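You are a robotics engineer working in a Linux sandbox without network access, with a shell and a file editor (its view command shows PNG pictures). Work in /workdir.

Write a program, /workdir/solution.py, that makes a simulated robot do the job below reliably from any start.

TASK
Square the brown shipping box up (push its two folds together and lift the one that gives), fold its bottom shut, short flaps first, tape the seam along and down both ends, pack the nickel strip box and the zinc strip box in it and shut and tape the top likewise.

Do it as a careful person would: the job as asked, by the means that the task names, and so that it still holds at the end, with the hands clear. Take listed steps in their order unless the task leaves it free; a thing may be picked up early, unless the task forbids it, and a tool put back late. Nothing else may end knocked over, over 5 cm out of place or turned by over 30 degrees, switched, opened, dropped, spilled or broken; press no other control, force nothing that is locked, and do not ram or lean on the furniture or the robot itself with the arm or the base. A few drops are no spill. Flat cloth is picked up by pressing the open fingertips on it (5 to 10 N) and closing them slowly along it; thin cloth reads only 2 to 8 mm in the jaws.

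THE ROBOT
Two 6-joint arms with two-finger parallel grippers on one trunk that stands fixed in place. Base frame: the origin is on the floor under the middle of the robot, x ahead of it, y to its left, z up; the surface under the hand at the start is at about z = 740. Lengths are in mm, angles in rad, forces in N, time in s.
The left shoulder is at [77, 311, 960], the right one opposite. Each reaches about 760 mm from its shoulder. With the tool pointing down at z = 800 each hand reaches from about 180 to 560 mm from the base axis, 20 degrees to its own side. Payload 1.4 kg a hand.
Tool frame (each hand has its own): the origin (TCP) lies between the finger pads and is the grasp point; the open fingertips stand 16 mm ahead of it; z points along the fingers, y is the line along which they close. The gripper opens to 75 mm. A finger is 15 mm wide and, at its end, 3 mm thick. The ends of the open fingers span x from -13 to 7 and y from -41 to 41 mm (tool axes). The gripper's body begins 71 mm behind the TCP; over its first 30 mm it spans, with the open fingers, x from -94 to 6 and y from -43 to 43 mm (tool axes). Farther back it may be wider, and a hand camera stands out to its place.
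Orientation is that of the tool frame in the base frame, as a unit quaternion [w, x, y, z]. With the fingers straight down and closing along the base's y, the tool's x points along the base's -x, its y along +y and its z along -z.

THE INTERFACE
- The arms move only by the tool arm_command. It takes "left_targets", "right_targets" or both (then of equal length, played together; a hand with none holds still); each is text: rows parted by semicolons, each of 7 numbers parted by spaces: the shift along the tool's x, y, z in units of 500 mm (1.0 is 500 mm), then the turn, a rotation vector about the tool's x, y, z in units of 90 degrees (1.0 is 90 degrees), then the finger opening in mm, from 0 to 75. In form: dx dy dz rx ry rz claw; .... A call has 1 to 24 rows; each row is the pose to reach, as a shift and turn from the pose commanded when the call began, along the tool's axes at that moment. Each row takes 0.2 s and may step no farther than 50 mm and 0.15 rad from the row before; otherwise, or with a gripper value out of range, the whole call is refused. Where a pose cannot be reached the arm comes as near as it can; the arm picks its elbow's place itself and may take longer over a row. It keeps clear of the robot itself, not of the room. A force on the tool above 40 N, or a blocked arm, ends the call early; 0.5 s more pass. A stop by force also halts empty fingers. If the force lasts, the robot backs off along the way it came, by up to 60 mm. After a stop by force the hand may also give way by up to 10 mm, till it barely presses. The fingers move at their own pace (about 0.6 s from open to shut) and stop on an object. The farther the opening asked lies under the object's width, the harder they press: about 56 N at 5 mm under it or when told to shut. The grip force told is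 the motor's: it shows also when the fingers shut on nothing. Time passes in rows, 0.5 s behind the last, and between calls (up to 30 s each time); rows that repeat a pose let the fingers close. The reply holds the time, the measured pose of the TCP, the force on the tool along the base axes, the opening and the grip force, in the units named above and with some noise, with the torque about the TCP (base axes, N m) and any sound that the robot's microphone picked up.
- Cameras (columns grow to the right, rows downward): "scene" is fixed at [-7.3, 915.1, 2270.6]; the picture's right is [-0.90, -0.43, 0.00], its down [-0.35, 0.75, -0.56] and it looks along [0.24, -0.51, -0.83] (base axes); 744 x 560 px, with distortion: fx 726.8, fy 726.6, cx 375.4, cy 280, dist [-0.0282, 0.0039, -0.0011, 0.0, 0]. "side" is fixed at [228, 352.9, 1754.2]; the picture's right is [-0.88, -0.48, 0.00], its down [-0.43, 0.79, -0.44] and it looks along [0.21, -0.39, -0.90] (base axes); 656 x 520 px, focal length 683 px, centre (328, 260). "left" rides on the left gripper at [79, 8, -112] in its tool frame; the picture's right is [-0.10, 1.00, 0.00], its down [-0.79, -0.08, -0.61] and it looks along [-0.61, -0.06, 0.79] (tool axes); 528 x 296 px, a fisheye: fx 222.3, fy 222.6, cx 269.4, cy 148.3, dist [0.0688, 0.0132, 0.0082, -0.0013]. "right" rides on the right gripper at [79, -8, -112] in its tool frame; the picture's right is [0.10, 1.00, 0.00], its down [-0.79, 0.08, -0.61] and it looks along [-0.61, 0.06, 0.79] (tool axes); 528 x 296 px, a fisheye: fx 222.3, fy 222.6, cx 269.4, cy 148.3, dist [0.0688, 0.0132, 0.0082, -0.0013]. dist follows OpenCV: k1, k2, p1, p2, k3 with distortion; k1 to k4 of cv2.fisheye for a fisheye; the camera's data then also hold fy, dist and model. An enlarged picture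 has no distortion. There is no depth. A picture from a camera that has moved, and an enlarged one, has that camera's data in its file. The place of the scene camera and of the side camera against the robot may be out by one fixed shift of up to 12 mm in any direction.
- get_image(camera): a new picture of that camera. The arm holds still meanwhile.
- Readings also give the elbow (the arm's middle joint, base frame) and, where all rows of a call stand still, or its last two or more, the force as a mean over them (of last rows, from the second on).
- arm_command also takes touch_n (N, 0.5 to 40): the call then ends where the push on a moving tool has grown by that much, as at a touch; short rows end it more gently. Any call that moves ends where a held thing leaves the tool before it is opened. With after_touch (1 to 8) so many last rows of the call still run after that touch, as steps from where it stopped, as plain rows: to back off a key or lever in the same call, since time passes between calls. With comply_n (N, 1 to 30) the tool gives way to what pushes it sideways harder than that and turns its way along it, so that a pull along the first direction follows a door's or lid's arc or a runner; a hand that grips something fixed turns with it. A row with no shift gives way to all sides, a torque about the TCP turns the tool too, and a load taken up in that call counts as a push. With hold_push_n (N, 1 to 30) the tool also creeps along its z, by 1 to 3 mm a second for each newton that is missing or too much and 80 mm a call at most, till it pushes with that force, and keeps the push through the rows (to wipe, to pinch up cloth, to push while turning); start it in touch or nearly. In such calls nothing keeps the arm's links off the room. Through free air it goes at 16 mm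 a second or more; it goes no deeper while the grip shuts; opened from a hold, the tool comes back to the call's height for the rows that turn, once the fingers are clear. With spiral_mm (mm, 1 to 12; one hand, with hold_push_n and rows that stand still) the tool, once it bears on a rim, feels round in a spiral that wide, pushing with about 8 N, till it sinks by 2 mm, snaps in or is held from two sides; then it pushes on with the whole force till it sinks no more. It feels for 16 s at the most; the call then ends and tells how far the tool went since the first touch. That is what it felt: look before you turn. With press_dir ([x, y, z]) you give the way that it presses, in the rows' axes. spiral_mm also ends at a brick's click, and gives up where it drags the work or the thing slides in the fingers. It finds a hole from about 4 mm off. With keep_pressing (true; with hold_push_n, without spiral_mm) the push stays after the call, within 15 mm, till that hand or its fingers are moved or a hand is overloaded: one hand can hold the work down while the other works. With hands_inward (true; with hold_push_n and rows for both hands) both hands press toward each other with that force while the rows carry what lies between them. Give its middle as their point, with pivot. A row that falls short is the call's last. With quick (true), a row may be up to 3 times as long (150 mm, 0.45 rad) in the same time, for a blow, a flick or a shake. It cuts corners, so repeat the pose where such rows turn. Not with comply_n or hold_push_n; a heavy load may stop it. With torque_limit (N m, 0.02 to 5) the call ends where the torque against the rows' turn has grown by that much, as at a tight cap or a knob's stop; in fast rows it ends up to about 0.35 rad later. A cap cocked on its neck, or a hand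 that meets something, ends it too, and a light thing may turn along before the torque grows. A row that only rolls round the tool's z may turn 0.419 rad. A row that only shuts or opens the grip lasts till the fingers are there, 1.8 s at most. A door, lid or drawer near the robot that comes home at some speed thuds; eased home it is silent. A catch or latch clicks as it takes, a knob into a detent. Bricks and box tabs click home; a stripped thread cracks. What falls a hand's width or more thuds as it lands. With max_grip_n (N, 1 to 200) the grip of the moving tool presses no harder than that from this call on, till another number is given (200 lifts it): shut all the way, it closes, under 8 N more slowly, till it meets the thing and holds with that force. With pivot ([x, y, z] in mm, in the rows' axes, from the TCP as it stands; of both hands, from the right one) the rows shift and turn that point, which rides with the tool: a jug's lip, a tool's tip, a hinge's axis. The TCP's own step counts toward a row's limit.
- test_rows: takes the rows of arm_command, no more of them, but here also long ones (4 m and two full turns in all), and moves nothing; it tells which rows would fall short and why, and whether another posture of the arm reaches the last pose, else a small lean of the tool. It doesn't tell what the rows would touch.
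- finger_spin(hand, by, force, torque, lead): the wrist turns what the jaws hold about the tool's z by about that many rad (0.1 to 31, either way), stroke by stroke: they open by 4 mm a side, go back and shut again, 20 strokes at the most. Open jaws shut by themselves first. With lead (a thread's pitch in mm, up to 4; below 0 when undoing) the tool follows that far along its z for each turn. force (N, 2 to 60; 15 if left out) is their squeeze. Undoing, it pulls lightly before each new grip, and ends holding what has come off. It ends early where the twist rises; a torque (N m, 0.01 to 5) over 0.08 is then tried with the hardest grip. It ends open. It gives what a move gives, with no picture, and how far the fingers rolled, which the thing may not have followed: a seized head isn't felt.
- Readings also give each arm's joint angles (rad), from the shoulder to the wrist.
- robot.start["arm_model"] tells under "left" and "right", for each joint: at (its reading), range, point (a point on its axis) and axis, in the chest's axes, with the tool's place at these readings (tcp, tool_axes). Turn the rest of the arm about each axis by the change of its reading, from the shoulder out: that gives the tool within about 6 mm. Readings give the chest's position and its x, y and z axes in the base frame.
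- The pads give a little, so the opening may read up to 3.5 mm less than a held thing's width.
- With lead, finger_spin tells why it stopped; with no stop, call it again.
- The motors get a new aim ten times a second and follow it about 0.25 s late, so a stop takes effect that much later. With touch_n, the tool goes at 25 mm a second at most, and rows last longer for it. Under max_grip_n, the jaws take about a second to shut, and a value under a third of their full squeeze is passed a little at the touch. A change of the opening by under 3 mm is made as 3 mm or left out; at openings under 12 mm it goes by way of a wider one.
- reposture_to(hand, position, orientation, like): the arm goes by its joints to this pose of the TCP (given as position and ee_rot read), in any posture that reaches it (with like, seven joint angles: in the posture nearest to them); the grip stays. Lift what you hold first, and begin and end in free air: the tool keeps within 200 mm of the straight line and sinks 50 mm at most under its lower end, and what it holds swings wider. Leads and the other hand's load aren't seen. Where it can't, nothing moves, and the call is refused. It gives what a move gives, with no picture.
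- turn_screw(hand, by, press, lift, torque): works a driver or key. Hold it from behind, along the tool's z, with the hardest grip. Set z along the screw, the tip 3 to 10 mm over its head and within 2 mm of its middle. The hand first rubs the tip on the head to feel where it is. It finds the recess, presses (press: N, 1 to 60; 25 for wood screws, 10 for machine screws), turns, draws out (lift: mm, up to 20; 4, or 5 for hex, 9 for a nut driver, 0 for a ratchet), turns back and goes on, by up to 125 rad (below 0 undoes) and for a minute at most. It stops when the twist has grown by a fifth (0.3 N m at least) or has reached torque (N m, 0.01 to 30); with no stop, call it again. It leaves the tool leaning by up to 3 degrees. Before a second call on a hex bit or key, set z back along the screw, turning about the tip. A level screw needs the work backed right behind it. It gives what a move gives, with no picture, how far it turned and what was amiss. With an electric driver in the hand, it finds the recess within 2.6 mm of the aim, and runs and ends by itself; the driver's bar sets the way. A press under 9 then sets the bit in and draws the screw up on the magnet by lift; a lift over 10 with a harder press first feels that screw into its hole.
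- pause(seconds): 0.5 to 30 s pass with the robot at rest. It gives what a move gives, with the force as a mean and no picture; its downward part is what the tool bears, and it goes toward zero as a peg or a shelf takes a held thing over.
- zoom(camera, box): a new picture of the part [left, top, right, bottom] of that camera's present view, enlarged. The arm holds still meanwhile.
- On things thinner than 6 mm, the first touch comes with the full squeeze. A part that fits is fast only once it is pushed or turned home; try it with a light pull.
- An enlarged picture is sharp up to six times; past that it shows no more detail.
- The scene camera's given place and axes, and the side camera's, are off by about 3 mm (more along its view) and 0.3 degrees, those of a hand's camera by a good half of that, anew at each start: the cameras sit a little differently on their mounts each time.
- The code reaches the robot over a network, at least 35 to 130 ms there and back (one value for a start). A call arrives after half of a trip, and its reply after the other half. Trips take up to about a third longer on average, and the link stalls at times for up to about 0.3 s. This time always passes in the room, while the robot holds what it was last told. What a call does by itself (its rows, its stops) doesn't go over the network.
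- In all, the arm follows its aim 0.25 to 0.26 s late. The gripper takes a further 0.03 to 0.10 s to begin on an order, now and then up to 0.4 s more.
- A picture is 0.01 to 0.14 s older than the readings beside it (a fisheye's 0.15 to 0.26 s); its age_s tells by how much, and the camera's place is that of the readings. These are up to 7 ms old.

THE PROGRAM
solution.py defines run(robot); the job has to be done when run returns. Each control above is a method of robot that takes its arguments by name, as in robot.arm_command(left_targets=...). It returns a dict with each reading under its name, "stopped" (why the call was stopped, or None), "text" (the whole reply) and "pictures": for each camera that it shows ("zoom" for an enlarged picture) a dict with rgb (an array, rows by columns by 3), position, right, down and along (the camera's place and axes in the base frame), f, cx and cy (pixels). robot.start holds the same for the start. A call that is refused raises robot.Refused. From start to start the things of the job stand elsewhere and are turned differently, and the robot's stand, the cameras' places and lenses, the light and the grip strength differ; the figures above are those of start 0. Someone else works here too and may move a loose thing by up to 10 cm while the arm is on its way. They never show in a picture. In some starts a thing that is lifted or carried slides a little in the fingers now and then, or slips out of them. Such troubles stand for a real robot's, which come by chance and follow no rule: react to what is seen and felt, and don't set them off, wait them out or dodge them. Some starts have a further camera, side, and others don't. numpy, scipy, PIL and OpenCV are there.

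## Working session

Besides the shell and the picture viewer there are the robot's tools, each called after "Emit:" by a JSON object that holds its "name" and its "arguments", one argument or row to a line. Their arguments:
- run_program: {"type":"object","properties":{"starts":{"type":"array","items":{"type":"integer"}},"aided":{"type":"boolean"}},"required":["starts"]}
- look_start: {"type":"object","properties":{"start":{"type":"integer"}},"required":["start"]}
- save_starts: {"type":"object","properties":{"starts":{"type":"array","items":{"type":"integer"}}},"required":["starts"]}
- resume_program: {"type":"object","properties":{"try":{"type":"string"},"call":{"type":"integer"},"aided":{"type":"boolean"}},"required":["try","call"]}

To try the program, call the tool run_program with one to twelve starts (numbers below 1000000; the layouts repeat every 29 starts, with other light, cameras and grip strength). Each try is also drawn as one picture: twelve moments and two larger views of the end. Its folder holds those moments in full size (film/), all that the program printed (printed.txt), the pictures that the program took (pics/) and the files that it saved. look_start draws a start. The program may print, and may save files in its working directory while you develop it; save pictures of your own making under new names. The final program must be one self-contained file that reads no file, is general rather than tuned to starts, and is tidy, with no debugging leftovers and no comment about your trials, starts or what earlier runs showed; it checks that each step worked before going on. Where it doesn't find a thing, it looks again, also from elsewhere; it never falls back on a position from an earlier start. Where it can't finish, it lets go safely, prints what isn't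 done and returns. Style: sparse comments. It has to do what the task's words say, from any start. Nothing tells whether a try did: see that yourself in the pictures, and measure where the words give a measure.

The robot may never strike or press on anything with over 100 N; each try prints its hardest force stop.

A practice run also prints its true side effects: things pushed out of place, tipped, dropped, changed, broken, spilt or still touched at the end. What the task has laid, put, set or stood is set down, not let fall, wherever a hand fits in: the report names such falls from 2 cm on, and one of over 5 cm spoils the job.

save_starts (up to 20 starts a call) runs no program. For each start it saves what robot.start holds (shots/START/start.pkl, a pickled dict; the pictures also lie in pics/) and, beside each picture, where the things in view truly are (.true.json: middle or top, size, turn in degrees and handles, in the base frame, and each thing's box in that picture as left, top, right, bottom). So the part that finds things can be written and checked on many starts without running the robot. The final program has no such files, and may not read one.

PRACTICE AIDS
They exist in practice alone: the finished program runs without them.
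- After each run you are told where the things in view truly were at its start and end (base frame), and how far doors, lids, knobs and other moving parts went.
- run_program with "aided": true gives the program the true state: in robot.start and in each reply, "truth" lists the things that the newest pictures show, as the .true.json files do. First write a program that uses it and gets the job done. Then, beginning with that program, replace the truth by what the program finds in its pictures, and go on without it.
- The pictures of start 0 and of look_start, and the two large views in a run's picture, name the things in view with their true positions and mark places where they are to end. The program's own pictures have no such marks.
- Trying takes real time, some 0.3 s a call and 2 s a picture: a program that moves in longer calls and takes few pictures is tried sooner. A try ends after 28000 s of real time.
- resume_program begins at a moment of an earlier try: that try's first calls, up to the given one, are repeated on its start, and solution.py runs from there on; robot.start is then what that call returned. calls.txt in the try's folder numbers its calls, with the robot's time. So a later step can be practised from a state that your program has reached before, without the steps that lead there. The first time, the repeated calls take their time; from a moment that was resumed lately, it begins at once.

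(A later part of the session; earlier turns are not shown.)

```bash
cd /workdir; cat src/c_see.py src/d_things.py
```

```text
# ---------------------------------------------------------------- seeing

# Each colour as a depth in u = log(R/G), v = log(B/G): positive inside.
COLOURS = {
    "card": lambda u, v: np.minimum(u - v - 0.35, 0.45 - u - v),
    "red": lambda u, v: np.minimum(u - 0.55, u + v - 0.4),
    "gun": lambda u, v: u - v - 0.9,
    "nickel": lambda u, v: np.minimum(v - u - 0.42, -0.17 - u),
    "zinc": lambda u, v: np.minimum(-0.55 - u - v, -0.25 - u),
    "table": lambda u, v: np.minimum(np.minimum(-0.1 - u - v, 0.5 + u + v), 0.3 - np.abs(u - v)),
}
CARD_CHROMA = vec(0.27, -0.33)
# Spreads of the six joint offsets, the base shift, and the camera's shift and turn on its mount.
HAND_ERROR = np.r_[rad([0.5, 0.7, 0.7, 2.5, 2.5, 2.5]), [0.8] * 3, [1.7] * 3, rad([0.17] * 3)]
HAND_PLAY = np.r_[rad([0.08, 0.12, 0.12, 0.3, 0.35, 0.3]), [0.5] * 3, [0.1] * 3, rad([0.03] * 3)]
FIXED_ERROR = np.r_[[0] * 9, [8] * 3, rad([0.3] * 3)]
FIXED_PLAY = FIXED_ERROR / 4
BLEED = 0.4  # px by which a colour may reach beyond its edge


class Eye:
    def __init__(self, name, arm=None):
        self.name, self.arm, self.mount_error, self.cast, self.mount = name, arm, np.zeros(6), np.zeros(2), None
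        self.play = HAND_PLAY if arm else FIXED_PLAY
        self.spread = np.diag(HAND_ERROR if arm else FIXED_ERROR)
        if arm:  # the readings are true near the middle of an arm's reach
            p, _, axes, points = arm.chain.links(arm.chain.solve(vec(300, 300 * arm.side, 800), DOWN)[0])
            self.spread[6:9, :6] = -np.cross(axes, p - points).T * HAND_ERROR[:6]

    @property
    def error(self):
        return np.r_[self.arm.error if self.arm else np.zeros(9), self.mount_error]

    @error.setter
    def error(self, values):
        self.mount_error = values[9:]
        if self.arm:
            self.arm.error = values[:9]


class View:
    def __init__(self, eye, picture, arms):
        self.eye, self.play, self.lens = eye, eye.play, {k: v for k, v in picture.items() if k != "rgb"}
        self.p, self.R = vec(*picture["position"]), aim(vec(*picture["along"]), vec(*picture["right"]))
        if eye.arm:
            self.joints = eye.arm.joints
            p, R = eye.arm.chain.pose(self.joints)
            self.mount = R.T @ (self.p - p), R.T @ self.R
            eye.mount = eye.mount or self.mount
        else:
            self.mount = self.p, self.R
        self.settle(eye.error)
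        rgb = cv2.GaussianBlur(picture["rgb"].astype(np.float32), (0, 0), 0.8) + 4
        self.chroma, self.light = np.log(rgb[..., ::2] / rgb[..., 1:2]), rgb.max(2)
        hidden = np.zeros(rgb.shape[:2], np.uint8)
        for arm in arms:
            for i, part in enumerate(arm.parts(arm.joints + arm.error[:6], arm.gap)):
                part = part[(part - self.p) @ self.R[:, 2] > 0.1 * norm(part - self.p, axis=1)]
                if len(part) > 2 and (arm is not eye.arm or i < 3):
                    cv2.fillConvexPoly(hidden, cv2.convexHull(np.int32(self.project(part))), 1)
        self.clear = (cv2.dilate(hidden, np.ones((7, 7))) == 0) & (cv2.erode(self.light, np.ones((3, 3))) > 14)

    def settle(self, error):
        """Sets the camera's pose for these errors; returns how it shifts and turns with each."""
        p, R, J = np.zeros(3), np.eye(3), np.zeros((6, 15))
        if self.eye.arm:
            p, R, axes, points = self.eye.arm.chain.links(self.joints + error[:6])
            J[:3, :6], J[3:, :6] = np.cross(axes, p + R @ self.mount[0] - points).T, axes.T
        J[:3, 6:9], J[:3, 9:12], J[3:, 12:] = np.eye(3), R, R
        self.p, self.R = p + error[6:9] + R @ (self.mount[0] + error[9:12]), R @ rot(error[12:]) @ self.mount[1]
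        return J

    def project(self, points):
        lens, local = self.lens, (points - self.p) @ self.R
        if lens.get("model") == "fisheye":
            r = norm(local[:, :2], axis=1) + 1e-9
            a = np.minimum(np.arctan2(r, local[:, 2]), 1.5)
            flat = local[:, :2] * (a * np.polyval([*lens["dist"][::-1], 1], a * a) / r)[:, None]
        else:
            k1, k2, p1, p2, k3 = lens.get("dist", np.zeros(5))
            x, y = np.clip(local[:, :2] / np.maximum(local[:, 2:], 1), -1.5, 1.5).T
            r = x * x + y * y
            gain = np.polyval([k3, k2, k1, 1], r) + 2 * p1 * y + 2 * p2 * x
            flat = np.c_[x * gain + p2 * r, y * gain + p1 * r]
        return flat * (lens["f"], lens.get("fy", lens["f"])) + (lens["cx"], lens["cy"])

    def depth(self, colour):
        """How far inside a colour each pixel is; NaN where the robot is in the way."""
        u, v = np.moveaxis(self.chroma - self.eye.cast, 2, 0)
        return np.where(self.clear, COLOURS[colour](u, v), np.nan).astype(np.float32)

    def outline(self, blocks, spacing):
        """Points on the silhouette of the blocks: block index, place in it, pixel and outward normal."""
        index, place, along = [], [], []
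        for i, j in product(range(len(blocks)), range(3)):
            n = int(2 * norm(blocks[i, j + 1]) / spacing + 0.5)
            for a, b, t in product((-1, 1), (-1, 1), (np.arange(n) + 0.5) / max(n, 1) * 2 - 1):
                index.append(i)
                place.append((1, *np.roll((t, a, b), j)))
                along.append(unit(blocks[i, j + 1]))
        index, place = np.array(index), np.array(place)
        points = np.einsum("nk,nkd->nd", place, blocks[index])
        rays = points - self.p
        out = np.cross(rays, along)
        out *= (0.3 * norm(rays, axis=1) / self.lens["f"] / (norm(out, axis=1) + 1e-9))[:, None]
        plus, minus = hits(self.p, rays + out, blocks), hits(self.p, rays - out, blocks)
        keep = plus != minus
        points, out = points[keep], (out * np.where(plus, -1, 1)[:, None])[keep]
        pixels = self.project(points)
        tangent = self.project(points + np.array(along)[keep]) - pixels
        normal = tangent[:, ::-1] * (1, -1) / (norm(tangent, axis=1)[:, None] + 1e-9)
        normal *= np.sign(((self.project(points + out) - pixels) * normal).sum(1))[:, None]
        return index[keep], place[keep], pixels, normal


def sample(image, pixels):
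    if not pixels.size:
        return np.zeros(pixels.shape[:2])
    pixels = pixels.astype(np.float32)
    return cv2.remap(image, pixels[..., 0], pixels[..., 1], cv2.INTER_LINEAR, borderValue=np.nan)


def edge_offsets(depth, pixels, normals, reach):
    """Along each normal, how far off the colour ends; NaN where it doesn't, and whether it was in view."""
    t = np.arange(-reach - 2, reach + 3)
    d = sample(depth, pixels[:, None] + normals[:, None] * t[:, None])
    ends = (d[:, :-3] > 0) & (d[:, 1:-2] > 0) & (d[:, 2:-1] <= 0) & (d[:, 3:] <= 0)
    offsets = np.where(ends, t[1:-2] + d[:, 1:-2] / np.maximum(d[:, 1:-2] - d[:, 2:-1], 1e-6), np.inf)
    offsets = offsets[np.arange(len(d)), np.abs(offsets).argmin(1)]
    return np.where(np.isinf(offsets), np.nan, offsets), np.isfinite(d[:, reach:reach + 5]).all(1)


class Fit:
    """Fits a shape's silhouette to the edges of its colour in some views, with the play of each camera.

    `x` are the shape's parameters, `spread` how well they are known, `score` the share of the outline that fits.
    With `calibrate`, the errors of the arms and cameras are found along with them."""

    def __init__(self, shape, x, spread, views, colour, calibrate=False, reaches=(24, 16, 10, 6, 4, 3, 3), spacing=9):
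        x, spread, n = vec(*x), vec(*spread), len(x)
        eyes = list(dict.fromkeys(view.eye for view in views)) if calibrate else []
        size = n + 16 * len(views) + 15 * len(eyes)
        maps = np.zeros((len(views), 15, size))
        for i, view in enumerate(views):
            maps[i, :, n + 15 * i:n + 15 * i + 15] = np.diag(view.play)
            if calibrate:
                j = n + 16 * len(views) + 15 * eyes.index(view.eye)
                maps[i, :, j:j + 15] = view.eye.spread
        depths, z = [view.depth(colour) for view in views], np.zeros(size)
        for reach in reaches:
            now = x + z[:n] * spread
            blocks = shape(now)
            changes = np.array([shape(now + 0.01 * d) - blocks for d in np.diag(spread)]) * 100
            H, g, self.counts = np.eye(size), -z, []
            for bleed, (view, depth, A) in enumerate(zip(views, depths, maps), n + 15 * len(views)):
                twist = view.settle(A @ z + (0 if calibrate else view.eye.error)) @ A
                index, place, pixels, normals = view.outline(blocks, spacing)
                offsets, shown = edge_offsets(depth, pixels + normals * BLEED * z[bleed], normals, reach)
                found = np.isfinite(offsets)
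                self.counts.append(((np.abs(offsets[shown]) < 2).sum(), shown.sum()))
                index, place, pixels, normals, offsets = (a[found] for a in (index, place, pixels, normals, offsets))
                points = np.einsum("nk,nkd->nd", place, blocks[index])
                slope = np.stack([((view.project(points + d) - pixels) * normals).sum(1) for d in np.eye(3)], 1)
                J = -np.c_[slope, np.cross(points - view.p, slope)] @ twist
                J[:, :n], J[:, bleed] = np.einsum("nk,pnkd,nd->np", place, changes[:, index], slope), BLEED
                weight = 1 / (1 + (offsets * 4 / reach) ** 2) / (0.8 + reach / 8) ** 2
                H, g = H + (J.T * weight) @ J, g + (J.T * weight) @ offsets
            z = z + np.linalg.solve(H, g)
        self.x, self.spread = x + z[:n] * spread, np.sqrt(np.diag(np.linalg.inv(H))[:n]) * spread
        self.blocks = shape(self.x)
        self.matched, shown = np.sum(self.counts, axis=0)
        self.score = self.matched / max(shown, 15)
        self.play = norm(z[n:n + 15 * len(views)].reshape(-1, 15), axis=1)
        self.errors = {eye: eye.spread @ e for eye, e in zip(eyes, z[size - 15 * len(eyes):].reshape(-1, 15))}
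        for view in views:
            view.settle(view.eye.error)


CELL, MARGIN = 5, 60
GRID = np.stack(np.meshgrid(np.arange(0, 900, CELL), np.arange(-800, 600, CELL), indexing="ij"), 2)


def plan_view(views, colour, height):
    """How many of the views show a colour at each point of a level grid."""
    points = np.dstack([GRID, np.full(GRID.shape[:2], height)]).reshape(-1, 3)
    return sum(np.float32(sample(view.depth(colour), view.project(points).reshape(GRID.shape)) > 0) for view in views)


def best_place(points, images, yaws, near, within):
    """The place and turn on the grid at which the points, each on its image, gather most."""
    far, best = 1e4 * (norm(GRID - vec(*near), axis=2) > within), (-np.inf, None)
    for yaw in yaws:
        total = -far
        for (i, j), image in zip(np.round((points @ Rz(yaw).T)[:, :2] / CELL).astype(int) + MARGIN, images):
            total = total + image[i:i + GRID.shape[0], j:j + GRID.shape[1]]
        if total.max() > best[0]:
            best = total.max(), vec(*GRID.reshape(-1, 2)[total.argmax()], yaw)
    return best[1]


def search(blocks, views, colour, yaws, near=(400, -100), within=480):
    """Where on the table most of a shape shows its colour."""
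    pitch = norm(np.ptp(corners(blocks), axis=0)) / 14
    points = np.vstack([b[0] + np.array(list(product(*[np.linspace(-0.9, 0.9, 2 + int(2 * norm(h) / pitch))
                                                       for h in b[1:]]))) @ b[1:] for b in blocks])
    points = points[np.unique(np.round(points / pitch * 2), axis=0, return_index=True)[1]]
    heights = TABLE + np.round(points[:, 2] / 12) * 12
    votes = {z: np.pad(plan_view(views, colour, z) - plan_view(views, "table", z) / 2, MARGIN) for z in np.unique(heights)}
    return best_place(points, [votes[z] for z in heights], yaws, near, within)


def find_table(views, seed):
    """The table's bounds, and the place of the leaflet that hides its far part."""
    green = np.uint8(plan_view(views, "table", TABLE) > 1)
    solid = cv2.morphologyEx(green, cv2.MORPH_OPEN, np.ones((5, 5)))
    count, labels = cv2.connectedComponents(cv2.dilate(solid, np.ones((9, 9))))
    solid *= np.isin(labels, labels[norm(GRID - seed[:2], axis=2) < 260]).astype(np.uint8)
    rows, columns = np.flatnonzero(solid.sum(1) > 16), np.flatnonzero(solid.sum(0) > 16)
    bounds = GRID[rows[[0, -1]], columns[[0, -1]]]
    rim = [(vec(0, y, 0), -X) for y in range(-200, 201, 10)] + [(vec(x, 210 * k, 0), Y * k) for x in range(10, 70, 10) for k in (-1, 1)]
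    points = np.array([p + out * d for d in (6, 16, -6, -16) for p, out in rim])
    image = np.pad(np.float32(green), MARGIN)
    images = [image] * (2 * len(rim)) + [-2 * image] * (2 * len(rim))
    return bounds, best_place(points, images, range(-24, 25, 2), (620, bounds[:, 1].mean() + 80), 220)
# ---------------------------------------------------------------- the things

LONG, SHORT, CARD, FLAP = 200.0, 140.0, 3.5, 70.4
HINGE = (46.0, 42.0)  # of the long and short flaps, from the middle of the walls
FLAP_WIDTH = (195.0, 132.0)


def carton(shear=90, upper=(0, 0, 0, 0), lower=(0, 0, 0, 0)):
    """Walls and flaps about the middle of the box, x along the long walls; sides in the order -y, +x, +y, -x."""
    edges = [LONG * X, SHORT * vec(cos(shear), sin(shear), 0)]
    blocks = []
    for i in range(4):
        sign, kind = 1 if i < 2 else -1, i % 2
        along = unit(edges[kind]) * sign
        out = cross(along, Z)
        middle = edges[1 - kind] * (sign if kind else -sign) / 2 + out * CARD / 2
        blocks.append([middle, edges[kind] / 2 + along, out * CARD / 2, Z * HINGE[kind]])
        for end, angle in ((1, upper[i]), (-1, lower[i])):
            tip = Z * end * cos(angle) - out * sin(angle)
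            blocks.append([middle + Z * end * HINGE[kind] + tip * FLAP / 2, along * FLAP_WIDTH[kind] / 2,
                           cross(along, tip) * CARD / 2, tip * FLAP / 2])
    return np.array(blocks)


def lying(shear=2.3):
    """The box on a long wall, its bottom towards -x; the origin is under the middle of that wall."""
    blocks = carton(shear)
    blocks[:, 0] += vec(cos(shear), sin(shear), 0) * SHORT / 2 + Y * CARD
    return blocks @ np.c_[-Y, Z, -X].T


def on_table(blocks, x):
    return placed(blocks, Rz(x[2]), vec(x[0], x[1], TABLE))


RISE = {"bottom": HINGE[0] + FLAP, "top": HINGE[0] + 1}
RIM = {end: TABLE + rise + HINGE[0] for end, rise in RISE.items()}


def lying_box(x):
    """x: place, turn and shear."""
    return on_table(lying(*x[3:]), x)


def standing_box(x, end):
    """The box with that end up. x: place, turn of the long walls, shear and the four upper flaps' angles."""
    x = np.r_[x, (90, 0, 0, 0, 0)[len(x) - 3:]]
    return on_table(placed(carton(x[3], x[4:], [90 * (end == "top")] * 4), np.eye(3), Z * RISE[end]), x)


def shut_box(x, end):
    return standing_box(np.r_[x, [90] * 5], end)


def disc(centre, radius, half, count=6):
    return [block(centre, (radius * cos(90 / count), radius * sin(90 / count), half), Rz(180 * i / count)) for i in range(count)]


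STRIP = np.array([block((0, 0, 18), (50, 26, 18))])
# The gun as it lies, x towards its head: its red handle and hub, its handle and roll from close by, and all of it.
HANDLE = block((-88, -16.5, 29), (64, 10, 15))
GUN_RED = np.array([HANDLE, *disc((36, 9.5, 54.5), 36, 1)])
GUN_NEAR = np.array([block((-89, -16.5, 29), vec(64, 10.5, 15) - 3.5 * np.roll(cut, i)) for cut in ((0, 1, 1), (1, 0.3, 0.3))
                     for i in range(3)] + disc((37, 9, 29), 54, 24, 12))
GUN = np.array([HANDLE, *disc((37, 9, 29), 54, 29)[::2], block((105, -42, 29), (50, 21, 29))])
ROLLER = vec(141.5, -50.5, 29)
# The leaflet's sloping face and what is behind it, from the middle of its foot.
LEAFLET = np.array([block(Ry(20) @ vec(40, 0, 141), (40, 212, 141), Ry(20))])
```

```bash
cd /workdir; cat src/e_look.py src/f_moves.py src/g_plan.py
```

```text
# ---------------------------------------------------------------- looking about

CAMERA = vec(79, 0, -112)
# Camera places and picture headings that between them show each joint's offset.
SURVEY = {"right": [((220, -300, 1080), 90), ((380, -100, 1080), 90), ((150, -200, 1160), 90),
                    ((150, -200, 1080), 270), ((300, -200, 1080), 270), ((380, -200, 1080), 300)],
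          "left": [((300, 200, 1020), 60), ((380, 100, 1080), 60), ((220, 0, 1080), 60),
                   ((220, -100, 1080), 210), ((300, -100, 1080), 240), ((300, 100, 1080), 240)]}
LOOSE = {"gun": (GUN_RED, GUN, "red", 360), "nickel": (STRIP, STRIP, "nickel", 180), "zinc": (STRIP, STRIP, "zinc", 180)}


def viewpoint(place, target, up=180, gap=None):
    """The goal that puts the hand's camera at a place, with the target clear of the fingers."""
    return Goal(place, aim(vec(*target) - place, vec(cos(up), sin(up), 0)) @ Ry(24), gap, at=CAMERA)


class Watcher(Arms):
    def __init__(self, robot):
        super().__init__(robot)
        self.eyes = {arm: Eye(arm.name, arm) for arm in self.both}
        self.eyes["scene"] = Eye("scene")
        self.places = {}
        self.obstacles["leaflet"] = [block((820, 0, 880), (270, 900, 140))]
        self.obstacles["box"] = [block((400, 0, TABLE), (900, 900, 80))]

    def look(self, who, hiding=None):
        eye = self.eyes[who]
        return View(eye, self.call("get_image", camera=eye.name)["pictures"][eye.name], hiding or self.both)

    def look_from(self, arm, goal):
        self.travel(arm, goal, hold=2)
        return self.look(arm)

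    def calibrate(self):
        """Learns the arms' and cameras' errors from many views of the flat carton; returns the views."""
        self.park()
        views = [self.look(who) for who in self.eyes]
        x = search(lying(), views, "card", range(-90, 90, 6))
        target = lying_box(x)[:, 0].mean(0)
        views = []
        for arm in self.both:
            goals = [viewpoint(place, target, up) for place, up in SURVEY[arm.name]]
            views += [self.look_from(arm, goal) for goal in goals if arm.solve(goal)[1] > 0]
            views.append(self.look_from(arm, viewpoint((240, 330 * arm.side - 120, 1120), (430, 310 * arm.side - 140, TABLE))))
            self.park(arm)
        views.append(self.look("scene"))
        fit = Fit(lying_box, x, (30, 30, 8), views, "card", calibrate=True)
        self.log("calibration", fit.x, fit.score, fit.play.max())
        if fit.score < 0.7 or fit.play.max() > 4.5 or any(good < 0.35 * shown for good, shown in fit.counts if shown > 80):
            raise Trouble("the views of the flat box do not agree")
        inside = corners(fit.blocks * vec(1, 0.8, 0.8, 0.8)[:, None])
        for eye, error in fit.errors.items():
            eye.error, samples = error, []
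            for view in (view for view in views if view.eye is eye):
                view.settle(error)
                pixels = view.project(inside)[None]
                samples.append(sample(view.chroma, pixels)[sample(view.depth("card"), pixels) > 0])
            if sum(map(len, samples)) > 20:
                eye.cast = np.median(np.vstack(samples), axis=0) - CARD_CHROMA
        for arm in self.both:
            arm.resync()
        self.places["box"] = facing(fit.x, views)
        return views

    def survey(self):
        views = self.calibrate()
        self.bounds, self.leaflet = find_table(views, self.places["box"])
        self.obstacles["leaflet"] = on_table(LEAFLET, self.leaflet)
        self.obstacles["box"] = lying_box(self.places["box"])
        for name in LOOSE:
            self.note(name, self.fit_loose(name, views).x)

    def note(self, name, x):
        self.places[name] = x
        self.obstacles[name] = on_table(LOOSE[name][1], x)

    def gaze(self, arm, target, offsets):
        """A view of the target from the best of some offsets; their y is towards the arm's side."""
        goals = [viewpoint(target + vec(x, y * arm.side, z), target, 180 - turn * arm.side)
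                 for x, y, z in offsets for turn in (0, 30, 60, -30)]
        return self.look_from(arm, best_of(goals, lambda goal: np.minimum(self.margins(arm, [goal]), 35)))

    def fit_loose(self, name, views, x=None):
        shape, _, colour, period = LOOSE[name]
        if x is None:
            x = search(shape, views, colour, range(0, period, 6), (450, self.bounds[:, 1].mean()), 450)
        fit = Fit(lambda x: on_table(shape, x), x, (10, 10, 8), views, colour, reaches=(12, 8, 6, 4, 3, 3), spacing=5)
        fit.good = fit.score > 0.55 and fit.matched > 25
        self.log(name, fit.x, fit.score, fit.matched)
        return fit

    def find_loose(self, name):
        """Looks at the gun or a strip box from above; if it isn't there, looks for it from farther off."""
        arm = self.right if name == "gun" else self.left
        for height in (260, 380, 330):
            x = self.places[name]
            offsets = [(dx, dy, height) for dx in (-70, -140, 0, -210) for dy in (0, 80)]
            views = [self.gaze(arm, vec(x[0], x[1], TABLE + 25), offsets), self.look("scene")]
            fit = self.fit_loose(name, views, x)
            if not fit.good:
                fit = self.fit_loose(name, views)
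            self.note(name, fit.x)
            if fit.good and norm(fit.x[:2] - x[:2]) < 60:
                return fit.x
        raise Trouble("the %s was not found" % name)

    def fit_box(self, shape, x, spread, views):
        fit = Fit(shape, x, spread, views, "card")
        fit.good = fit.score > 0.65 and fit.matched > 60
        self.log("box", fit.x, fit.score, fit.matched, fit.play)
        return fit

    def find_box(self, shape, guesses, spread):
        """Looks at the box from both sides; if it isn't as expected, searches and looks again from higher up."""
        def best(views, guesses):
            return max((self.fit_box(shape, x, spread, views) for x in guesses), key=lambda fit: fit.good + fit.score)

        def searched(views, x):
            blocks = placed(shape(np.r_[0, 0, 0, x[3:]]), np.eye(3), -TABLE * Z)
            return np.r_[search(blocks, views, "card", x[2] + np.arange(-72, 73, 6), x[:2], 200), x[3:]]

        self.obstacles["box"] = shape(guesses[0])
        for height in (1120, 1170):
            target = corners(shape(guesses[0])).mean(0)
            offsets = [(dx, dy, height - target[2]) for dx in (-130, -190, -70) for dy in (190, 250)]
            views = [self.gaze(arm, target, offsets) for arm in self.both]
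            self.park()
            views.append(self.look("scene"))
            fit = best(views, guesses)
            if not fit.good:
                guesses = [searched(views, x) for x in guesses]
                fit = best(views, guesses)
            if fit.good:
                self.places["box"], self.obstacles["box"], self.box_shape = fit.x, fit.blocks, shape
                return fit.x
        raise Trouble("the box was not found as it should be")

    def confirm_box(self, *arms):
        """A last look before touching the box, to see that it is still where it was."""
        x = self.places["box"]
        fit = Fit(lambda y: self.box_shape(np.r_[y, x[3:]]), x[:3], (4, 4, 2), [self.look(who) for who in (*arms, "scene")],
                  "card", reaches=(10, 6, 4, 3))
        self.log("confirm", fit.x - x[:3], fit.score, fit.counts)
        if fit.score < 0.45 or norm(fit.x[:2] - x[:2]) > 9:
            raise Trouble("the box has been moved")

    def log(self, *a):
        pass


def facing(x, views):
    """The flat carton's place or its half turn, whichever has a dark slot between the upper flaps."""
    def slot(x):
        points = np.array([(along * k, across - 40, 9) for across in range(-12, 13, 2) for along in range(60, 110, 5) for k in (-1, 1)])
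        points = points @ Rz(x[2]).T + (*x[:2], TABLE)
        total = 0
        for view in views:
            light = sample(np.where(view.clear, np.log(view.light), np.nan), view.project(points)[None]).reshape(13, -1)
            total += np.nansum(np.minimum(light[0], light[-1]) - light[4:9].min(0))
        return total

    x = max(x, vec(*(x[:2] - 140 * Rz(x[2])[:2, 1]), x[2] + 180), key=slot)
    return vec(*x[:2], wrap(x[2]))


# ---------------------------------------------------------------- the hands' ways, each in the frame of its work

def from_local(x, p, height=TABLE):
    return Rz(x[2]) @ p + (x[0], x[1], height)


def to_local(x, p, height=TABLE):
    return Rz(-x[2]) @ (p - (x[0], x[1], height))


def framed(x, goals, height=TABLE):
    """Goals given about the place x = (x, y, turn), in the base frame."""
    if not isinstance(goals, Goal):
        return [framed(x, goal, height) for goal in goals]
    return goals.but(p=from_local(x, goals.p, height), R=Rz(x[2]) @ goals.R, force=Rz(x[2]) @ goals.force)


def backstop(y, z, force=(0, 0, 0)):
    return Goal((0, y, z), Rx(-35) @ DOWN, 0, force, (0, -2.5, 16))


def lifter(y, z, gap=7, force=(0, 0, 0)):
    return Goal((0, y, z), Rx(38) @ DOWN, gap, force, (0, gap / 2 + 2.5, 16))


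def rising_wall(shear, push=0):
    """The lifting fingers on the wall that rises, a little under its fold."""
    under, slope = np.clip((shear - 20) * 0.4, 0, 18), max(shear, 69)
    p = 135 * vec(-cos(shear), sin(shear)) - under * vec(-cos(slope), sin(slope)) - min(3, under / 3) * vec(sin(shear), cos(shear))
    return lifter(p[0] - 100, p[1] + 2, force=push * Y)


def on_fold(shear, press=0, radius=135):
    return lifter(-100 - radius * cos(shear), 2 + radius * sin(shear), force=-press * Z)


def flap_fingers(dip):
    return aim(vec(cos(dip), 0, -sin(dip)), -Y)


def hook(tilt, dip, depth, gap, shift=(0, 0, 0)):
    """The lower finger under the upper long flap of the lying box, as that tilts about its far end."""
    p = vec(115.5, -15, 0) + Ry(tilt) @ vec(-231, 0, 143) + shift
    return Goal(p, flap_fingers(dip), gap, at=(0, gap / 2, 16 - depth))


HOOKING = [hook(0, 60, 0, 75, (-20, 0, 70)), hook(0, 55, 15, 75, (-15, 0, 0)), hook(0, 40, 48, 75, (-4, 0, -3)),
           *(hook(tilt, 40 - tilt, 50, gap) for tilt, gap in ((5, 60), (10, 45), (15, 28), (20, 12)))]


def raising(start, end):
    """From the hooked box at `start` until it stands at `end`, whose x lies along the short walls."""
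    first = vec(*(start[:2] + Rz(start[2])[:2, 0] * 31), start[2])
    goals = []
    for tilt, lift in [(20, 12), *((tilt, 15) for tilt in range(30, 91, 10)), (90, -1)]:
        p = Ry(tilt) @ vec(-115.5, -15, 71.5) + Z * (lift + 73 * cos(tilt) + 115.5 * sin(tilt))
        goals.append(framed(first + (end - first) * (tilt - 20) / 70, Goal(p, flap_fingers(tilt), 0, at=(0, 0, -34))))
    return goals + [goals[-1].but(65 * Z, gap=40, R=Rz(30) @ Ry(-14) @ Rz(-30) @ goals[-1].R)]


def on_flap(side, half, radius, angle, lean, force=0, back=0, pitch=0):
    """A fingertip on the flap that is hinged `half` to that side, folded in by `angle`."""
    out = Y * side
    along, normal = Z * cos(angle) - out * sin(angle), out * cos(angle) + Z * sin(angle)
    R = Rx(-side * lean) @ Ry(-pitch) @ DOWN
    return Goal(out * half - X * back + along * radius + normal * 3, R, 0, -force * normal, (0, 0, 14))


def on_short(side, *pose):
    return on_flap(side, 102, *pose, back=35).but(-4 * Z)


def on_long(side, radius, angle, force=0):
    return on_flap(side, 72, radius, angle, 45, force, pitch=10)


def holding(x, y, z, press=0):
    """The left fingertip on the shut flaps, leaning far out of the gun's way."""
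    return Goal((x, y, z + 2), Rx(-55) @ DOWN, 0, -press * Z, (0, -2.5, 15))


def pinching(side, x, z, half, squeeze=0):
    return Goal((x, side * half, z), Rx(-side * 45) @ Ry(-10) @ DOWN, 0, -side * squeeze * Y, (0, -side * 2.5, 15))


def on_strip(x, turn, pitch=0, along=0, height=TABLE):
    return framed((x[0], x[1], x[2] + turn), Goal((along, 0, 31), Ry(-pitch) @ DOWN, 75, at=(0, 0, 0)), height)


def on_handle(lean):
    return Goal(ROLLER + (-195, 33.5, -6), Ry(-lean) @ DOWN, 75, at=(0, 0, 0))


HALF_RUN, BEND = 99.0, 17.0
CORNER = HALF_RUN + np.pi / 2 * BEND


def track(way):
    """The roller's middle, the normal into the box and the tangent, `way` from mid-seam towards -x."""
    turn = np.sign(way) * np.clip((abs(way) - HALF_RUN) / BEND, 0, np.pi / 2)
    normal, tangent = vec(np.sin(turn), 0, -np.cos(turn)), vec(-np.cos(turn), 0, -np.sin(turn))
    beyond = np.sign(way) * max(abs(way) - CORNER, 0)
    return vec(-np.clip(way, -HALF_RUN, HALF_RUN), 0, -3) - BEND * normal + beyond * tangent, normal, tangent


def way_of(p):
    along, up = abs(p[0]) - HALF_RUN, p[2] + 3
    if along <= 0 and up > -4:
        return -p[0]
    return -np.sign(p[0]) * (CORNER - up if up <= 0 else HALF_RUN + BEND * np.arctan2(along, up))


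def gun_turn(slope):
    """The gun's axes with its handle raised by `slope` from the way it goes."""
    return np.c_[vec(cos(slope), 0, -sin(slope)), vec(sin(slope), 0, cos(slope)), -Y]


def taping(grip, way, out=0, steer=0, slope=None):
    """The hand that holds the gun by `grip`, with the roller on its track or `out` from it."""
    p, normal, _ = track(way)
    slope = slope or np.interp(way, [-CORNER - 45, -CORNER, -90, 0, 95], [79, 73, 68, 54, 38])
    return Goal(p - out * normal, rot(-normal * rad(steer)) @ gun_turn(slope) @ grip.R, 0, at=roller_in(grip))


def roller_in(grip):
    return grip.R.T @ (ROLLER - grip.p)


def slid(grip, x):
    """The grip after the held thing has shifted by x[:3] and turned by x[3:] degrees about it."""
    R = rot(-rad(x[3:]))
    return grip.but(p=grip.p - R @ x[:3], R=R @ grip.R)


def carried(blocks, grip, p, R):
    return placed(blocks, R @ grip.R.T, p - R @ grip.R.T @ grip.p)


def in_hand(blocks, grip):
    return (corners(blocks) - grip.tcp) @ grip.R


# ---------------------------------------------------------------- choosing where to work

STRIPS = ("nickel", "zinc")
MOVABLE = ("arm", "box", *STRIPS)


def lengthwise(x):
    """The same place, with x along the long walls and away from the robot."""
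    return vec(x[0], x[1], wrap(x[2], 180))


def crosswise(x):
    """The same place, with x along the short walls and away from the robot."""
    return vec(x[0], x[1], wrap(x[2] - 90, 180))


def sweep(start, end, pivot=(0, 0), count=6):
    """Places from one to another, turning about a pivot; the shift is done before the turn is."""
    a, b = (x[:2] + Rz(x[2])[:2, :2] @ pivot for x in (start, end))
    turns = np.linspace(start[2], end[2], count + 1)
    return [vec(*(a + (b - a) * min(1, 1.5 * i / count) - Rz(turn)[:2, :2] @ pivot), turn) for i, turn in enumerate(turns)]


class Planner(Watcher):
    def room(self, blocks, ignore=MOVABLE):
        others = [b for name, b in self.obstacles.items() if name not in ("table", *ignore)]
        return distance(corners(blocks), np.vstack(others)).min()

    def support(self, x, half):
        """How far a rectangle at this place keeps inside the table's edges."""
        points = corners(on_table([block((0, 0, 0), (*half, 0))], x))[:, :2]
        return np.r_[points.min(0) - self.bounds[0], self.bounds[1] - points.max(0)].min()

    def short_flap_margins(self, x, end):
        frame, poses = crosswise(x), ((95, -35, 35), (60, 30, 35), (52, 130, 22))
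        return [self.room(standing_box(x, end)) - 15, self.support(x, (102, 72)) + 5,
                *(self.margins(arm, framed(frame, [on_short(arm.side, *p) for p in poses], RIM[end]), MOVABLE) for arm in self.both)]

    def squaring_margins(self, x):
        flat, end = x[:3], vec(x[3], x[4], x[2])
        return [self.room(lying_box(flat)) - 10, self.support(flat, (70, 130)), 45 - abs(x[2]), 90 - norm(end - flat) / 2,
                self.support(flat + (0, 200, 0), (1, 1)) + 30,
                self.margins(self.left, framed(flat, [backstop(112, 3), backstop(112, 50)]), ("table", *MOVABLE)),
                self.margins(self.right, framed(flat, [lifter(-251, 3), on_fold(90), on_fold(138)]), ("table", *MOVABLE)),
                self.margins(self.right, framed(flat, HOOKING[:3]) + raising(flat, end)[::3], MOVABLE),
                *self.short_flap_margins(end + (0, 0, 90), "bottom")]

    def sealing_margins(self, x, end):
        """x: the box's place, the hand's lean on the gun, and how far the tape goes down the ends."""
        grip, last = on_handle(x[3]), CORNER + x[4]
        rolling = [taping(grip, -last, 8), taping(grip, -CORNER), taping(grip, -90), taping(grip, last, 5, slope=48),
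                   *(taping(grip, way, -5, steer) for way in (95, last) for steer in (-3, 3))]
        margins = [self.support(x, (102, 72)) + (5 if end == "bottom" else 35), (x[4] - 32) * 3, 45 - abs(x[3] - 20) * 1.3,
                   self.margins(self.right, framed(x, rolling, RIM[end]), ("table", "gun", *MOVABLE), in_hand(GUN, grip)),
                   self.margins(self.left, framed(x, [holding(-70, -9, 50), holding(0, 50, 0)], RIM[end]), MOVABLE)]
        for arm in self.both:
            goals = [on_long(arm.side, 95, -35), on_long(arm.side, 50, 90)]
            goals += [pinching(arm.side, -8, z, 80) for z in (-82, 35)] if end == "bottom" else []
            margins.append(self.margins(arm, framed(x, goals, RIM[end]), MOVABLE))
        return margins

    def gun_margins(self, x, lean):
        goal = framed(x, on_handle(lean))
        goals = [goal.but(shift) for shift in (0, -35 * goal.R[:, 2], -75 * goal.R[:, 2], 60 * Z, 120 * Z)]
        return self.margins(self.right, goals, ("table", "gun", *MOVABLE))

    def plan_sites(self):
        near = max(self.bounds[0, 0] + 95, 365)
        x = optimum([(near, y, 0, near - 15, y / 2 - 50) for y in range(-180, 121, 30)], (15, 20, 8, 15, 20), self.squaring_margins)
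        self.sites = {"flat": x[:3], "bottom flaps": vec(x[3], x[4], x[2] + 90)}
        self.sites["top flaps"] = optimum([(near - 15, y, 90) for y in range(-120, 81, 40)], (15, 20, 8),
                                          lambda x: self.short_flap_margins(x, "top") + [60 - abs(x[2] - 90) * 2])
        far = min(self.leaflet[0] - 160, 430)
        for end in RIM:
            options = [(far, y, turn, 20, 40) for y, turn in ((-180, 0), (-140, 0), (-120, 10), (-90, 15), (-60, 20), (0, 20))]
            self.sites[end] = optimum(options, (-15, 20, 6, 6, -3), lambda x: self.sealing_margins(x, end))
        self.sites["landing"] = vec(max(self.bounds[0, 0] + 125, 385), self.sites["bottom"][1] / 2, 0)

    def work_area(self):
        """Everything that the box and the hands near the table will pass over."""
        flat = self.sites["flat"]
        area = [on_table([block((0, -70, 0), (116, 172, 60))], x) for x in sweep(self.places["box"][:3], flat, (0, -70))]
        area.append(on_table([block((45, 150, 0), (60, 50, 60))], flat))
        return np.vstack(area + [on_table(disc((0, 0, 0), 130, 60), x) for name, x in self.sites.items() if name != "flat"])
```

```bash
cd /workdir; sed -n 1,270p src/h_job.py
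```

```text
# ---------------------------------------------------------------- the job

STRIP_MASS, GUN_MASS = 0.15, 0.45
STRIP_GAP, GUN_GAP, CARD_GAP = (45, 57), (15, 28), (0.5, 8)
OFF_CENTRE = -30  # of the grip on a strip box, so that the palm fits between the walls


def apart(a, b):
    return norm(a[:2] - b[:2]), abs(wrap(a[2] - b[2], 180))


class Job(Planner):
    gun_home = None

    def find_lying(self, *shears):
        return self.find_box(lying_box, [np.r_[self.places["box"][:3], shear] for shear in shears], (15, 15, 6, 0.3 if shears == (2.3,) else 8))

    def find_standing(self, end, *flaps):
        """flaps: the likely pairs of angles of the short and the long flaps."""
        guesses = [np.r_[self.places["box"][:3], 90, long, short, long, short] for short, long in flaps or [(0, 0)]]
        return self.find_box(partial(standing_box, end=end), guesses, (15, 15, 6, 3, 8, 8, 8, 8))

    def attempt(self, step, *arguments, arms=None, tries=3):
        """Does a step, backing off and beginning it anew when it goes wrong."""
        for _ in range(tries - 1):
            try:
                return step(*arguments)
            except Trouble as trouble:
                self.log("retry", trouble)
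                self.retreat(*(arms or self.both))
        return step(*arguments)

    def retreat(self, *arms):
        for arm in arms:
            arm.resync()
            if arm.goal.p[2] < 960:
                self.move({arm: arm.goal.but(30 * Z - 35 * arm.goal.R[:, 2])}, step=15)

    def check_grip(self, arm, least, most):
        if not least < arm.gap < most:
            arm.unload()
            raise Trouble("the %s hand does not hold what it should" % arm.name)

    def set_down(self, arm, goal, least, most, gap=75):
        self.move({arm: goal.but(20 * Z, gap=0)}, step=12, hold=2)
        self.firm_up(arm)
        self.move({arm: goal.but(-1.5 * Z, gap=0, force=arm.goal.force)}, step=8, hold=2)
        self.log("down", arm.lag(), arm.goal.force)
        self.check_grip(arm, least, most)
        arm.unload()
        self.move({arm: arm.goal.but()})
        self.grip(arm, gap)

    def strip_margins(self, name, x, *grip):
        goal = on_strip(x, *grip)
        return self.margins(self.left, [goal, goal.but(70 * Z)], ("arm", "table", "box", name)) + 15

    def take_strip(self, name, pitches=(0,), along=0):
        """Picks a strip box up; returns the hand's pitch on it."""
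        arm, x = self.left, self.find_loose(name)
        turn, pitch = best_of(product((0, 180), pitches), lambda o: [self.strip_margins(name, x, *o, along), 40 - abs(o[1]) / 2])
        self.travel(arm, on_strip(x, turn, pitch, along).but(65 * Z), hold=2)
        fit = self.fit_loose(name, [self.look(arm)], x)
        if not fit.good or norm(fit.x[:2] - x[:2]) > 12:
            raise Trouble("the %s strip box has been moved" % name)
        goal = on_strip(fit.x, turn, pitch, along)
        self.move({arm: [goal.but(30 * Z), goal]}, step=15)
        self.grip(arm, 0)
        self.check_grip(arm, *STRIP_GAP)
        arm.mass, arm.held = STRIP_MASS, in_hand(STRIP, on_strip((0, 0, 0), 0, pitch, along, 0))
        del self.obstacles[name]
        self.move({arm: arm.goal.but(50 * Z)}, step=15)
        self.check_grip(arm, *STRIP_GAP)
        return pitch

    def stow(self, name, area):
        """Moves a strip box out of the work area, to where the left hand can take it from straight above."""
        def room(spot):
            blocks = on_table(STRIP, spot)
            return [distance(corners(blocks), area).min() + 15, self.room(blocks, ("arm", "box", "shelf", name)) - 15,
                    self.support(spot, (50, 26)) + 10]

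        def reach(spot, *grip):
            return max(self.strip_margins(name, spot, turn, *grip).min() for turn in (0, 180))

        spots = [vec(*spot) for spot in product(range(210, 600, 25), np.arange(self.bounds[1, 1] - 40, -60, -25), (0, 90))]
        spots = sorted(spots, key=lambda spot: -worst(room(spot)))[:60]
        pitch = self.take_strip(name, (0, 10, -10, 20, -18, 30))
        spot = best_of(spots, lambda spot: [*room(spot), reach(spot, pitch), reach(spot, 0, OFF_CENTRE)])
        goal = on_strip(spot, best_of((0, 180), lambda turn: self.strip_margins(name, spot, turn, pitch)), pitch)
        self.log("stow", name, spot, pitch, room(spot), reach(spot, pitch), reach(spot, 0, OFF_CENTRE))
        self.travel(self.left, goal.but(55 * Z, gap=0))
        self.set_down(self.left, goal, *STRIP_GAP)
        self.note(name, spot)
        self.move({self.left: self.left.goal.but(70 * Z, force=0 * Z)})

    def within_reach(self, name):
        return max(self.strip_margins(name, self.places[name], turn, 0, OFF_CENTRE).min() for turn in (0, 180)) > 22

    def clear_table(self):
        area = self.work_area()
        for name in sorted(STRIPS, key=lambda name: -self.places[name][1]):
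            if distance(corners(on_table(STRIP, self.places[name])), area).min() < 8 or not self.within_reach(name):
                self.attempt(self.stow, name, area)

    def drag(self, x):
        """Slides and turns the flat box to its site under two fingertips."""
        site = self.sites["flat"]
        places = sweep(x[:3], vec(*site[:2], x[2] + np.clip(wrap(site[2] - x[2]), -100, 100)), (0, -70))

        def way(arm, slant, lean, pitch):
            spot = Rz(slant - (places[0][2] + places[-1][2]) / 2) @ Y * 100 * arm.side + (0, -70, 7)
            return [Goal(from_local(place, spot), Rx(-arm.side * lean) @ Ry(-pitch) @ DOWN, 0, -4 * Z) for place in places]

        def margins(arm, *option):
            return np.r_[self.margins(arm, way(arm, *option)[::3], ("arm", "table", "box")), 35 - abs(option[0]) / 4]

        slants = {slant: {arm: best_of(product([slant], (15, 30), (0, 15, 30)), lambda o: margins(arm, *o)) for arm in self.both}
                  for slant in (0, 20, -20)}
        choice = best_of(slants.values(), lambda options: [margins(arm, *options[arm]) for arm in self.both])
        ways = {arm: way(arm, *choice[arm]) for arm in self.both}
        self.log("drag", list(choice.values()), [margins(arm, *choice[arm]).min() for arm in self.both])
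        self.meet({arm: goals[0].but(60 * Z, force=0 * Z) for arm, goals in ways.items()})
        self.move({arm: [goals[0].but(force=0 * Z), goals[0]] for arm, goals in ways.items()}, step=15, hold=2)
        self.move(ways, step=12, hold=2)
        self.firm_up(*self.both)
        self.log("dragged", *[arm.lag() for arm in self.both], *[arm.goal.force for arm in self.both])
        self.move({arm: [arm.goal.but(force=0 * Z), arm.goal.but(60 * Z, force=0 * Z)] for arm in self.both})

    def meet(self, goals):
        """Brings the hands to where a step on the box begins, and sees that the box is still there."""
        for arm, goal in goals.items():
            self.travel(arm, goal, hold=2)
        self.confirm_box(*self.both)

    def place_flat(self):
        def margin(x):
            return worst(self.squaring_margins(np.r_[x[:3], self.sites["bottom flaps"][:2]]))

        for _ in range(5):
            x = self.find_lying(2.3)
            if margin(x) > min(margin(self.sites["flat"]) - 8, 15) and apart(x, self.sites["flat"])[0] < 50:
                self.sites["flat"] = x[:3]
                self.clear_table()
                return x
            self.clear_table()
            self.park(self.left)
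            self.drag(x)
            self.places["box"] = self.sites["flat"]
        raise Trouble("the flat box does not follow the fingers")

    def pop(self, x):
        """Pushes the two folds together and lifts the one that gives; returns where the box is then."""
        left, right = self.both
        self.meet({left: framed(x, backstop(111, 50)), right: framed(x, lifter(-251, 50, 0))})

        def go(a=None, b=None, **options):
            self.move({arm: framed(x, goals) for arm, goals in ((left, a), (right, b)) if goals}, **options)

        def local(arm):
            return to_local(x, arm.point(arm.goal.at))

        go(backstop(111, 3, (0, 0, -2)), lifter(-251, 3, 0, (0, 0, -2)), step=15, hold=2)
        floor, stop = local(right)[2], local(left)[1]
        go(b=[lifter(-249, floor + 5, 0), lifter(-216, floor + 4, 0)], step=5)
        fold = local(right)[1]
        go(b=lifter(fold - 6, 16, 0))
        self.grip(right, 7)
        go(b=lifter(fold - 2, 5, force=(0, 0, -2)), step=5, hold=2)
        go(backstop(111, 3, (0, -6, -2)), lifter(fold, 5, force=(0, 8, 0)))
        go(b=lifter(fold, 33, force=(0, 8, 0)), step=5)
        go(backstop(111, 3, (0, -18, -2)), lifter(fold, 33, force=(0, 18, -1.8)), hold=2)
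        self.log("pop", floor, stop, fold, local(left), local(right))
        if local(right)[1] > fold + 20 or local(right)[2] < 20:
            raise Trouble("the fold did not rise")
        x = np.r_[x[:2] + Rz(x[2])[:2, 1] * (fold + 235), x[2]]
        go(framed((0, -fold - 235, 0), backstop(111, 3, (0, -4, -2)), 0), rising_wall(20, 4), step=8)
        return x

    def raise_wall(self, x, shear):
        """With the left fingertip behind the box, takes the wall past upright so that it springs back square."""
        left, right = self.both
        self.move({right: framed(x, [rising_wall(angle) for angle in range(int(shear) + 5, 91, 5)])})
        self.move({left: [left.goal.but(Rz(x[2]) @ shift, force=0 * Z) for shift in (vec(0, 25, 35), vec(0, 130, 130))]})
        self.move({right: framed(x, on_fold(90, 4))}, hold=2)
        self.move({right: framed(x, [on_fold(a, 4) if a < 112 else on_fold(a, 0, 132) for a in range(95, 141, 5)])}, hold=3)
        self.wait(5)
        self.move({right: framed(x, [*(on_fold(a) for a in range(135, 109, -5)), on_fold(100, 0, 160), on_fold(90, 0, 190)])})

    def trim_square(self, x):
        """Rocks the box by its upper fold until it stands square."""
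        goal = 90 + np.clip((90 - x[3]) * 1.2, -25, 25)
        self.meet({self.right: framed(x, on_fold(x[3], 0, 175))})
        self.move({self.right: framed(x, [on_fold(x[3], 0, 150), on_fold(x[3], 4)])}, step=8, hold=2)
        self.move({self.right: framed(x, [on_fold(a, 4) for a in np.linspace(x[3], goal, 6)])}, step=8, hold=4)
        self.move({self.right: framed(x, [on_fold((goal + 90) / 2, 0, 150), on_fold(90, 0, 190)])}, step=8)

    def square_up(self):
        x = self.pop(self.places["box"])
        self.raise_wall(x, 20)
        self.places["box"] = x
        for _ in range(5):
            x = self.find_lying(90)
            if abs(x[3] - 90) < 2.5:
                return
            self.trim_square(x)
        raise Trouble("the box does not stay square")

    def stand_up(self):
        arm, x, site = self.right, self.places["box"], self.sites["bottom flaps"]
        self.meet({arm: framed(x, HOOKING[0])})
        self.move({arm: framed(x, HOOKING[1:3])}, step=15)
        self.move({arm: framed(x, HOOKING[3:])}, step=10)
        self.grip(arm, 0)
        self.check_grip(arm, *CARD_GAP)
        *carry, down, away = raising(x[:3], crosswise(site))
        self.move({arm: carry}, step=20)
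        self.move({arm: down}, step=5, hold=2)
        self.grip(arm, 40)
        self.move({arm: away})
        self.places["box"] = site

    def shift_box(self, x, site, end):
        """Takes the standing box by a long flap and turns it to a site."""
        def way(option):
            arm, side, facing_, turn, pitch = option
            grip = Goal((0, 72 * side, 25), Rz(facing_) @ Ry(-pitch) @ DOWN, 50, at=(0, 0, 0))
            return [framed(place, grip, RIM[end]) for place in sweep(x[:3], vec(site[0], site[1], turn))]

        def margins(option):
            goals = way(option)
            return [self.margins(option[0], goals[::2] + [goals[0].but(70 * Z), goals[-1].but(70 * Z)], MOVABLE),
                    60 - abs(option[3] - x[2]) / 4 - abs(option[4]) / 2]

        nearest = x[2] + wrap(site[2] - x[2], 180)
        turns = {nearest, nearest - 180 * np.sign(nearest - x[2])} if abs(nearest - x[2]) > 60 else {nearest}
        option = best_of(product(self.both, (-1, 1), (0, 180), turns, (0, 15, 30, -12)), margins)
        self.log("shift", option[0].name, option[1:], np.min(margins(option)[0]))
        arm, goals = option[0], way(option)
        self.meet({arm: goals[0].but(70 * Z)})
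        self.move({arm: goals[0]}, step=20, hold=2)
        self.grip(arm, 0)
        self.check_grip(arm, *CARD_GAP)
        self.move({arm: [goal.but(10 * Z, gap=0) for goal in goals] + [goals[-1].but(-Z, gap=0)]}, step=15, hold=2)
        self.grip(arm, 40)
        self.move({arm: arm.goal.but(70 * Z)})

    def place_standing(self, end, name, margins, *flaps):
        """Looks at the box, and moves it to the named site unless the work can be done where it stands."""
        site = self.sites[name]
        enough = min(worst(margins(site, end)) - 6, 14)
        for _ in range(4):
            x = self.find_standing(end, *flaps)
            margin = worst(margins(np.r_[x[:2], site[2] + wrap(x[2] - site[2], 180), site[3:]], end))
            self.log("place", name, site, margin, enough)
            if margin > enough and apart(x, site)[0] < 40 or np.less(apart(x, site), (5, 2)).all():
                return x
            self.shift_box(x, site, end)
            self.places["box"] = site
        raise Trouble("the box does not follow the hand")

    def fold_short(self, end):
        """Bends both short flaps far in, so that they spring back no farther than to nearly shut."""
        frame = crosswise(self.place_standing(end, end + " flaps", self.short_flap_margins))

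        def go(poses, **options):
            self.move({arm: framed(frame, [on_short(arm.side, *p) for p in poses], RIM[end]) for arm in self.both}, **options)

        self.meet({arm: framed(frame, on_short(arm.side, 95, -35, 35), RIM[end]) for arm in self.both})
        go([(66, -25, 35), (62, -10, 35)], step=15)
```

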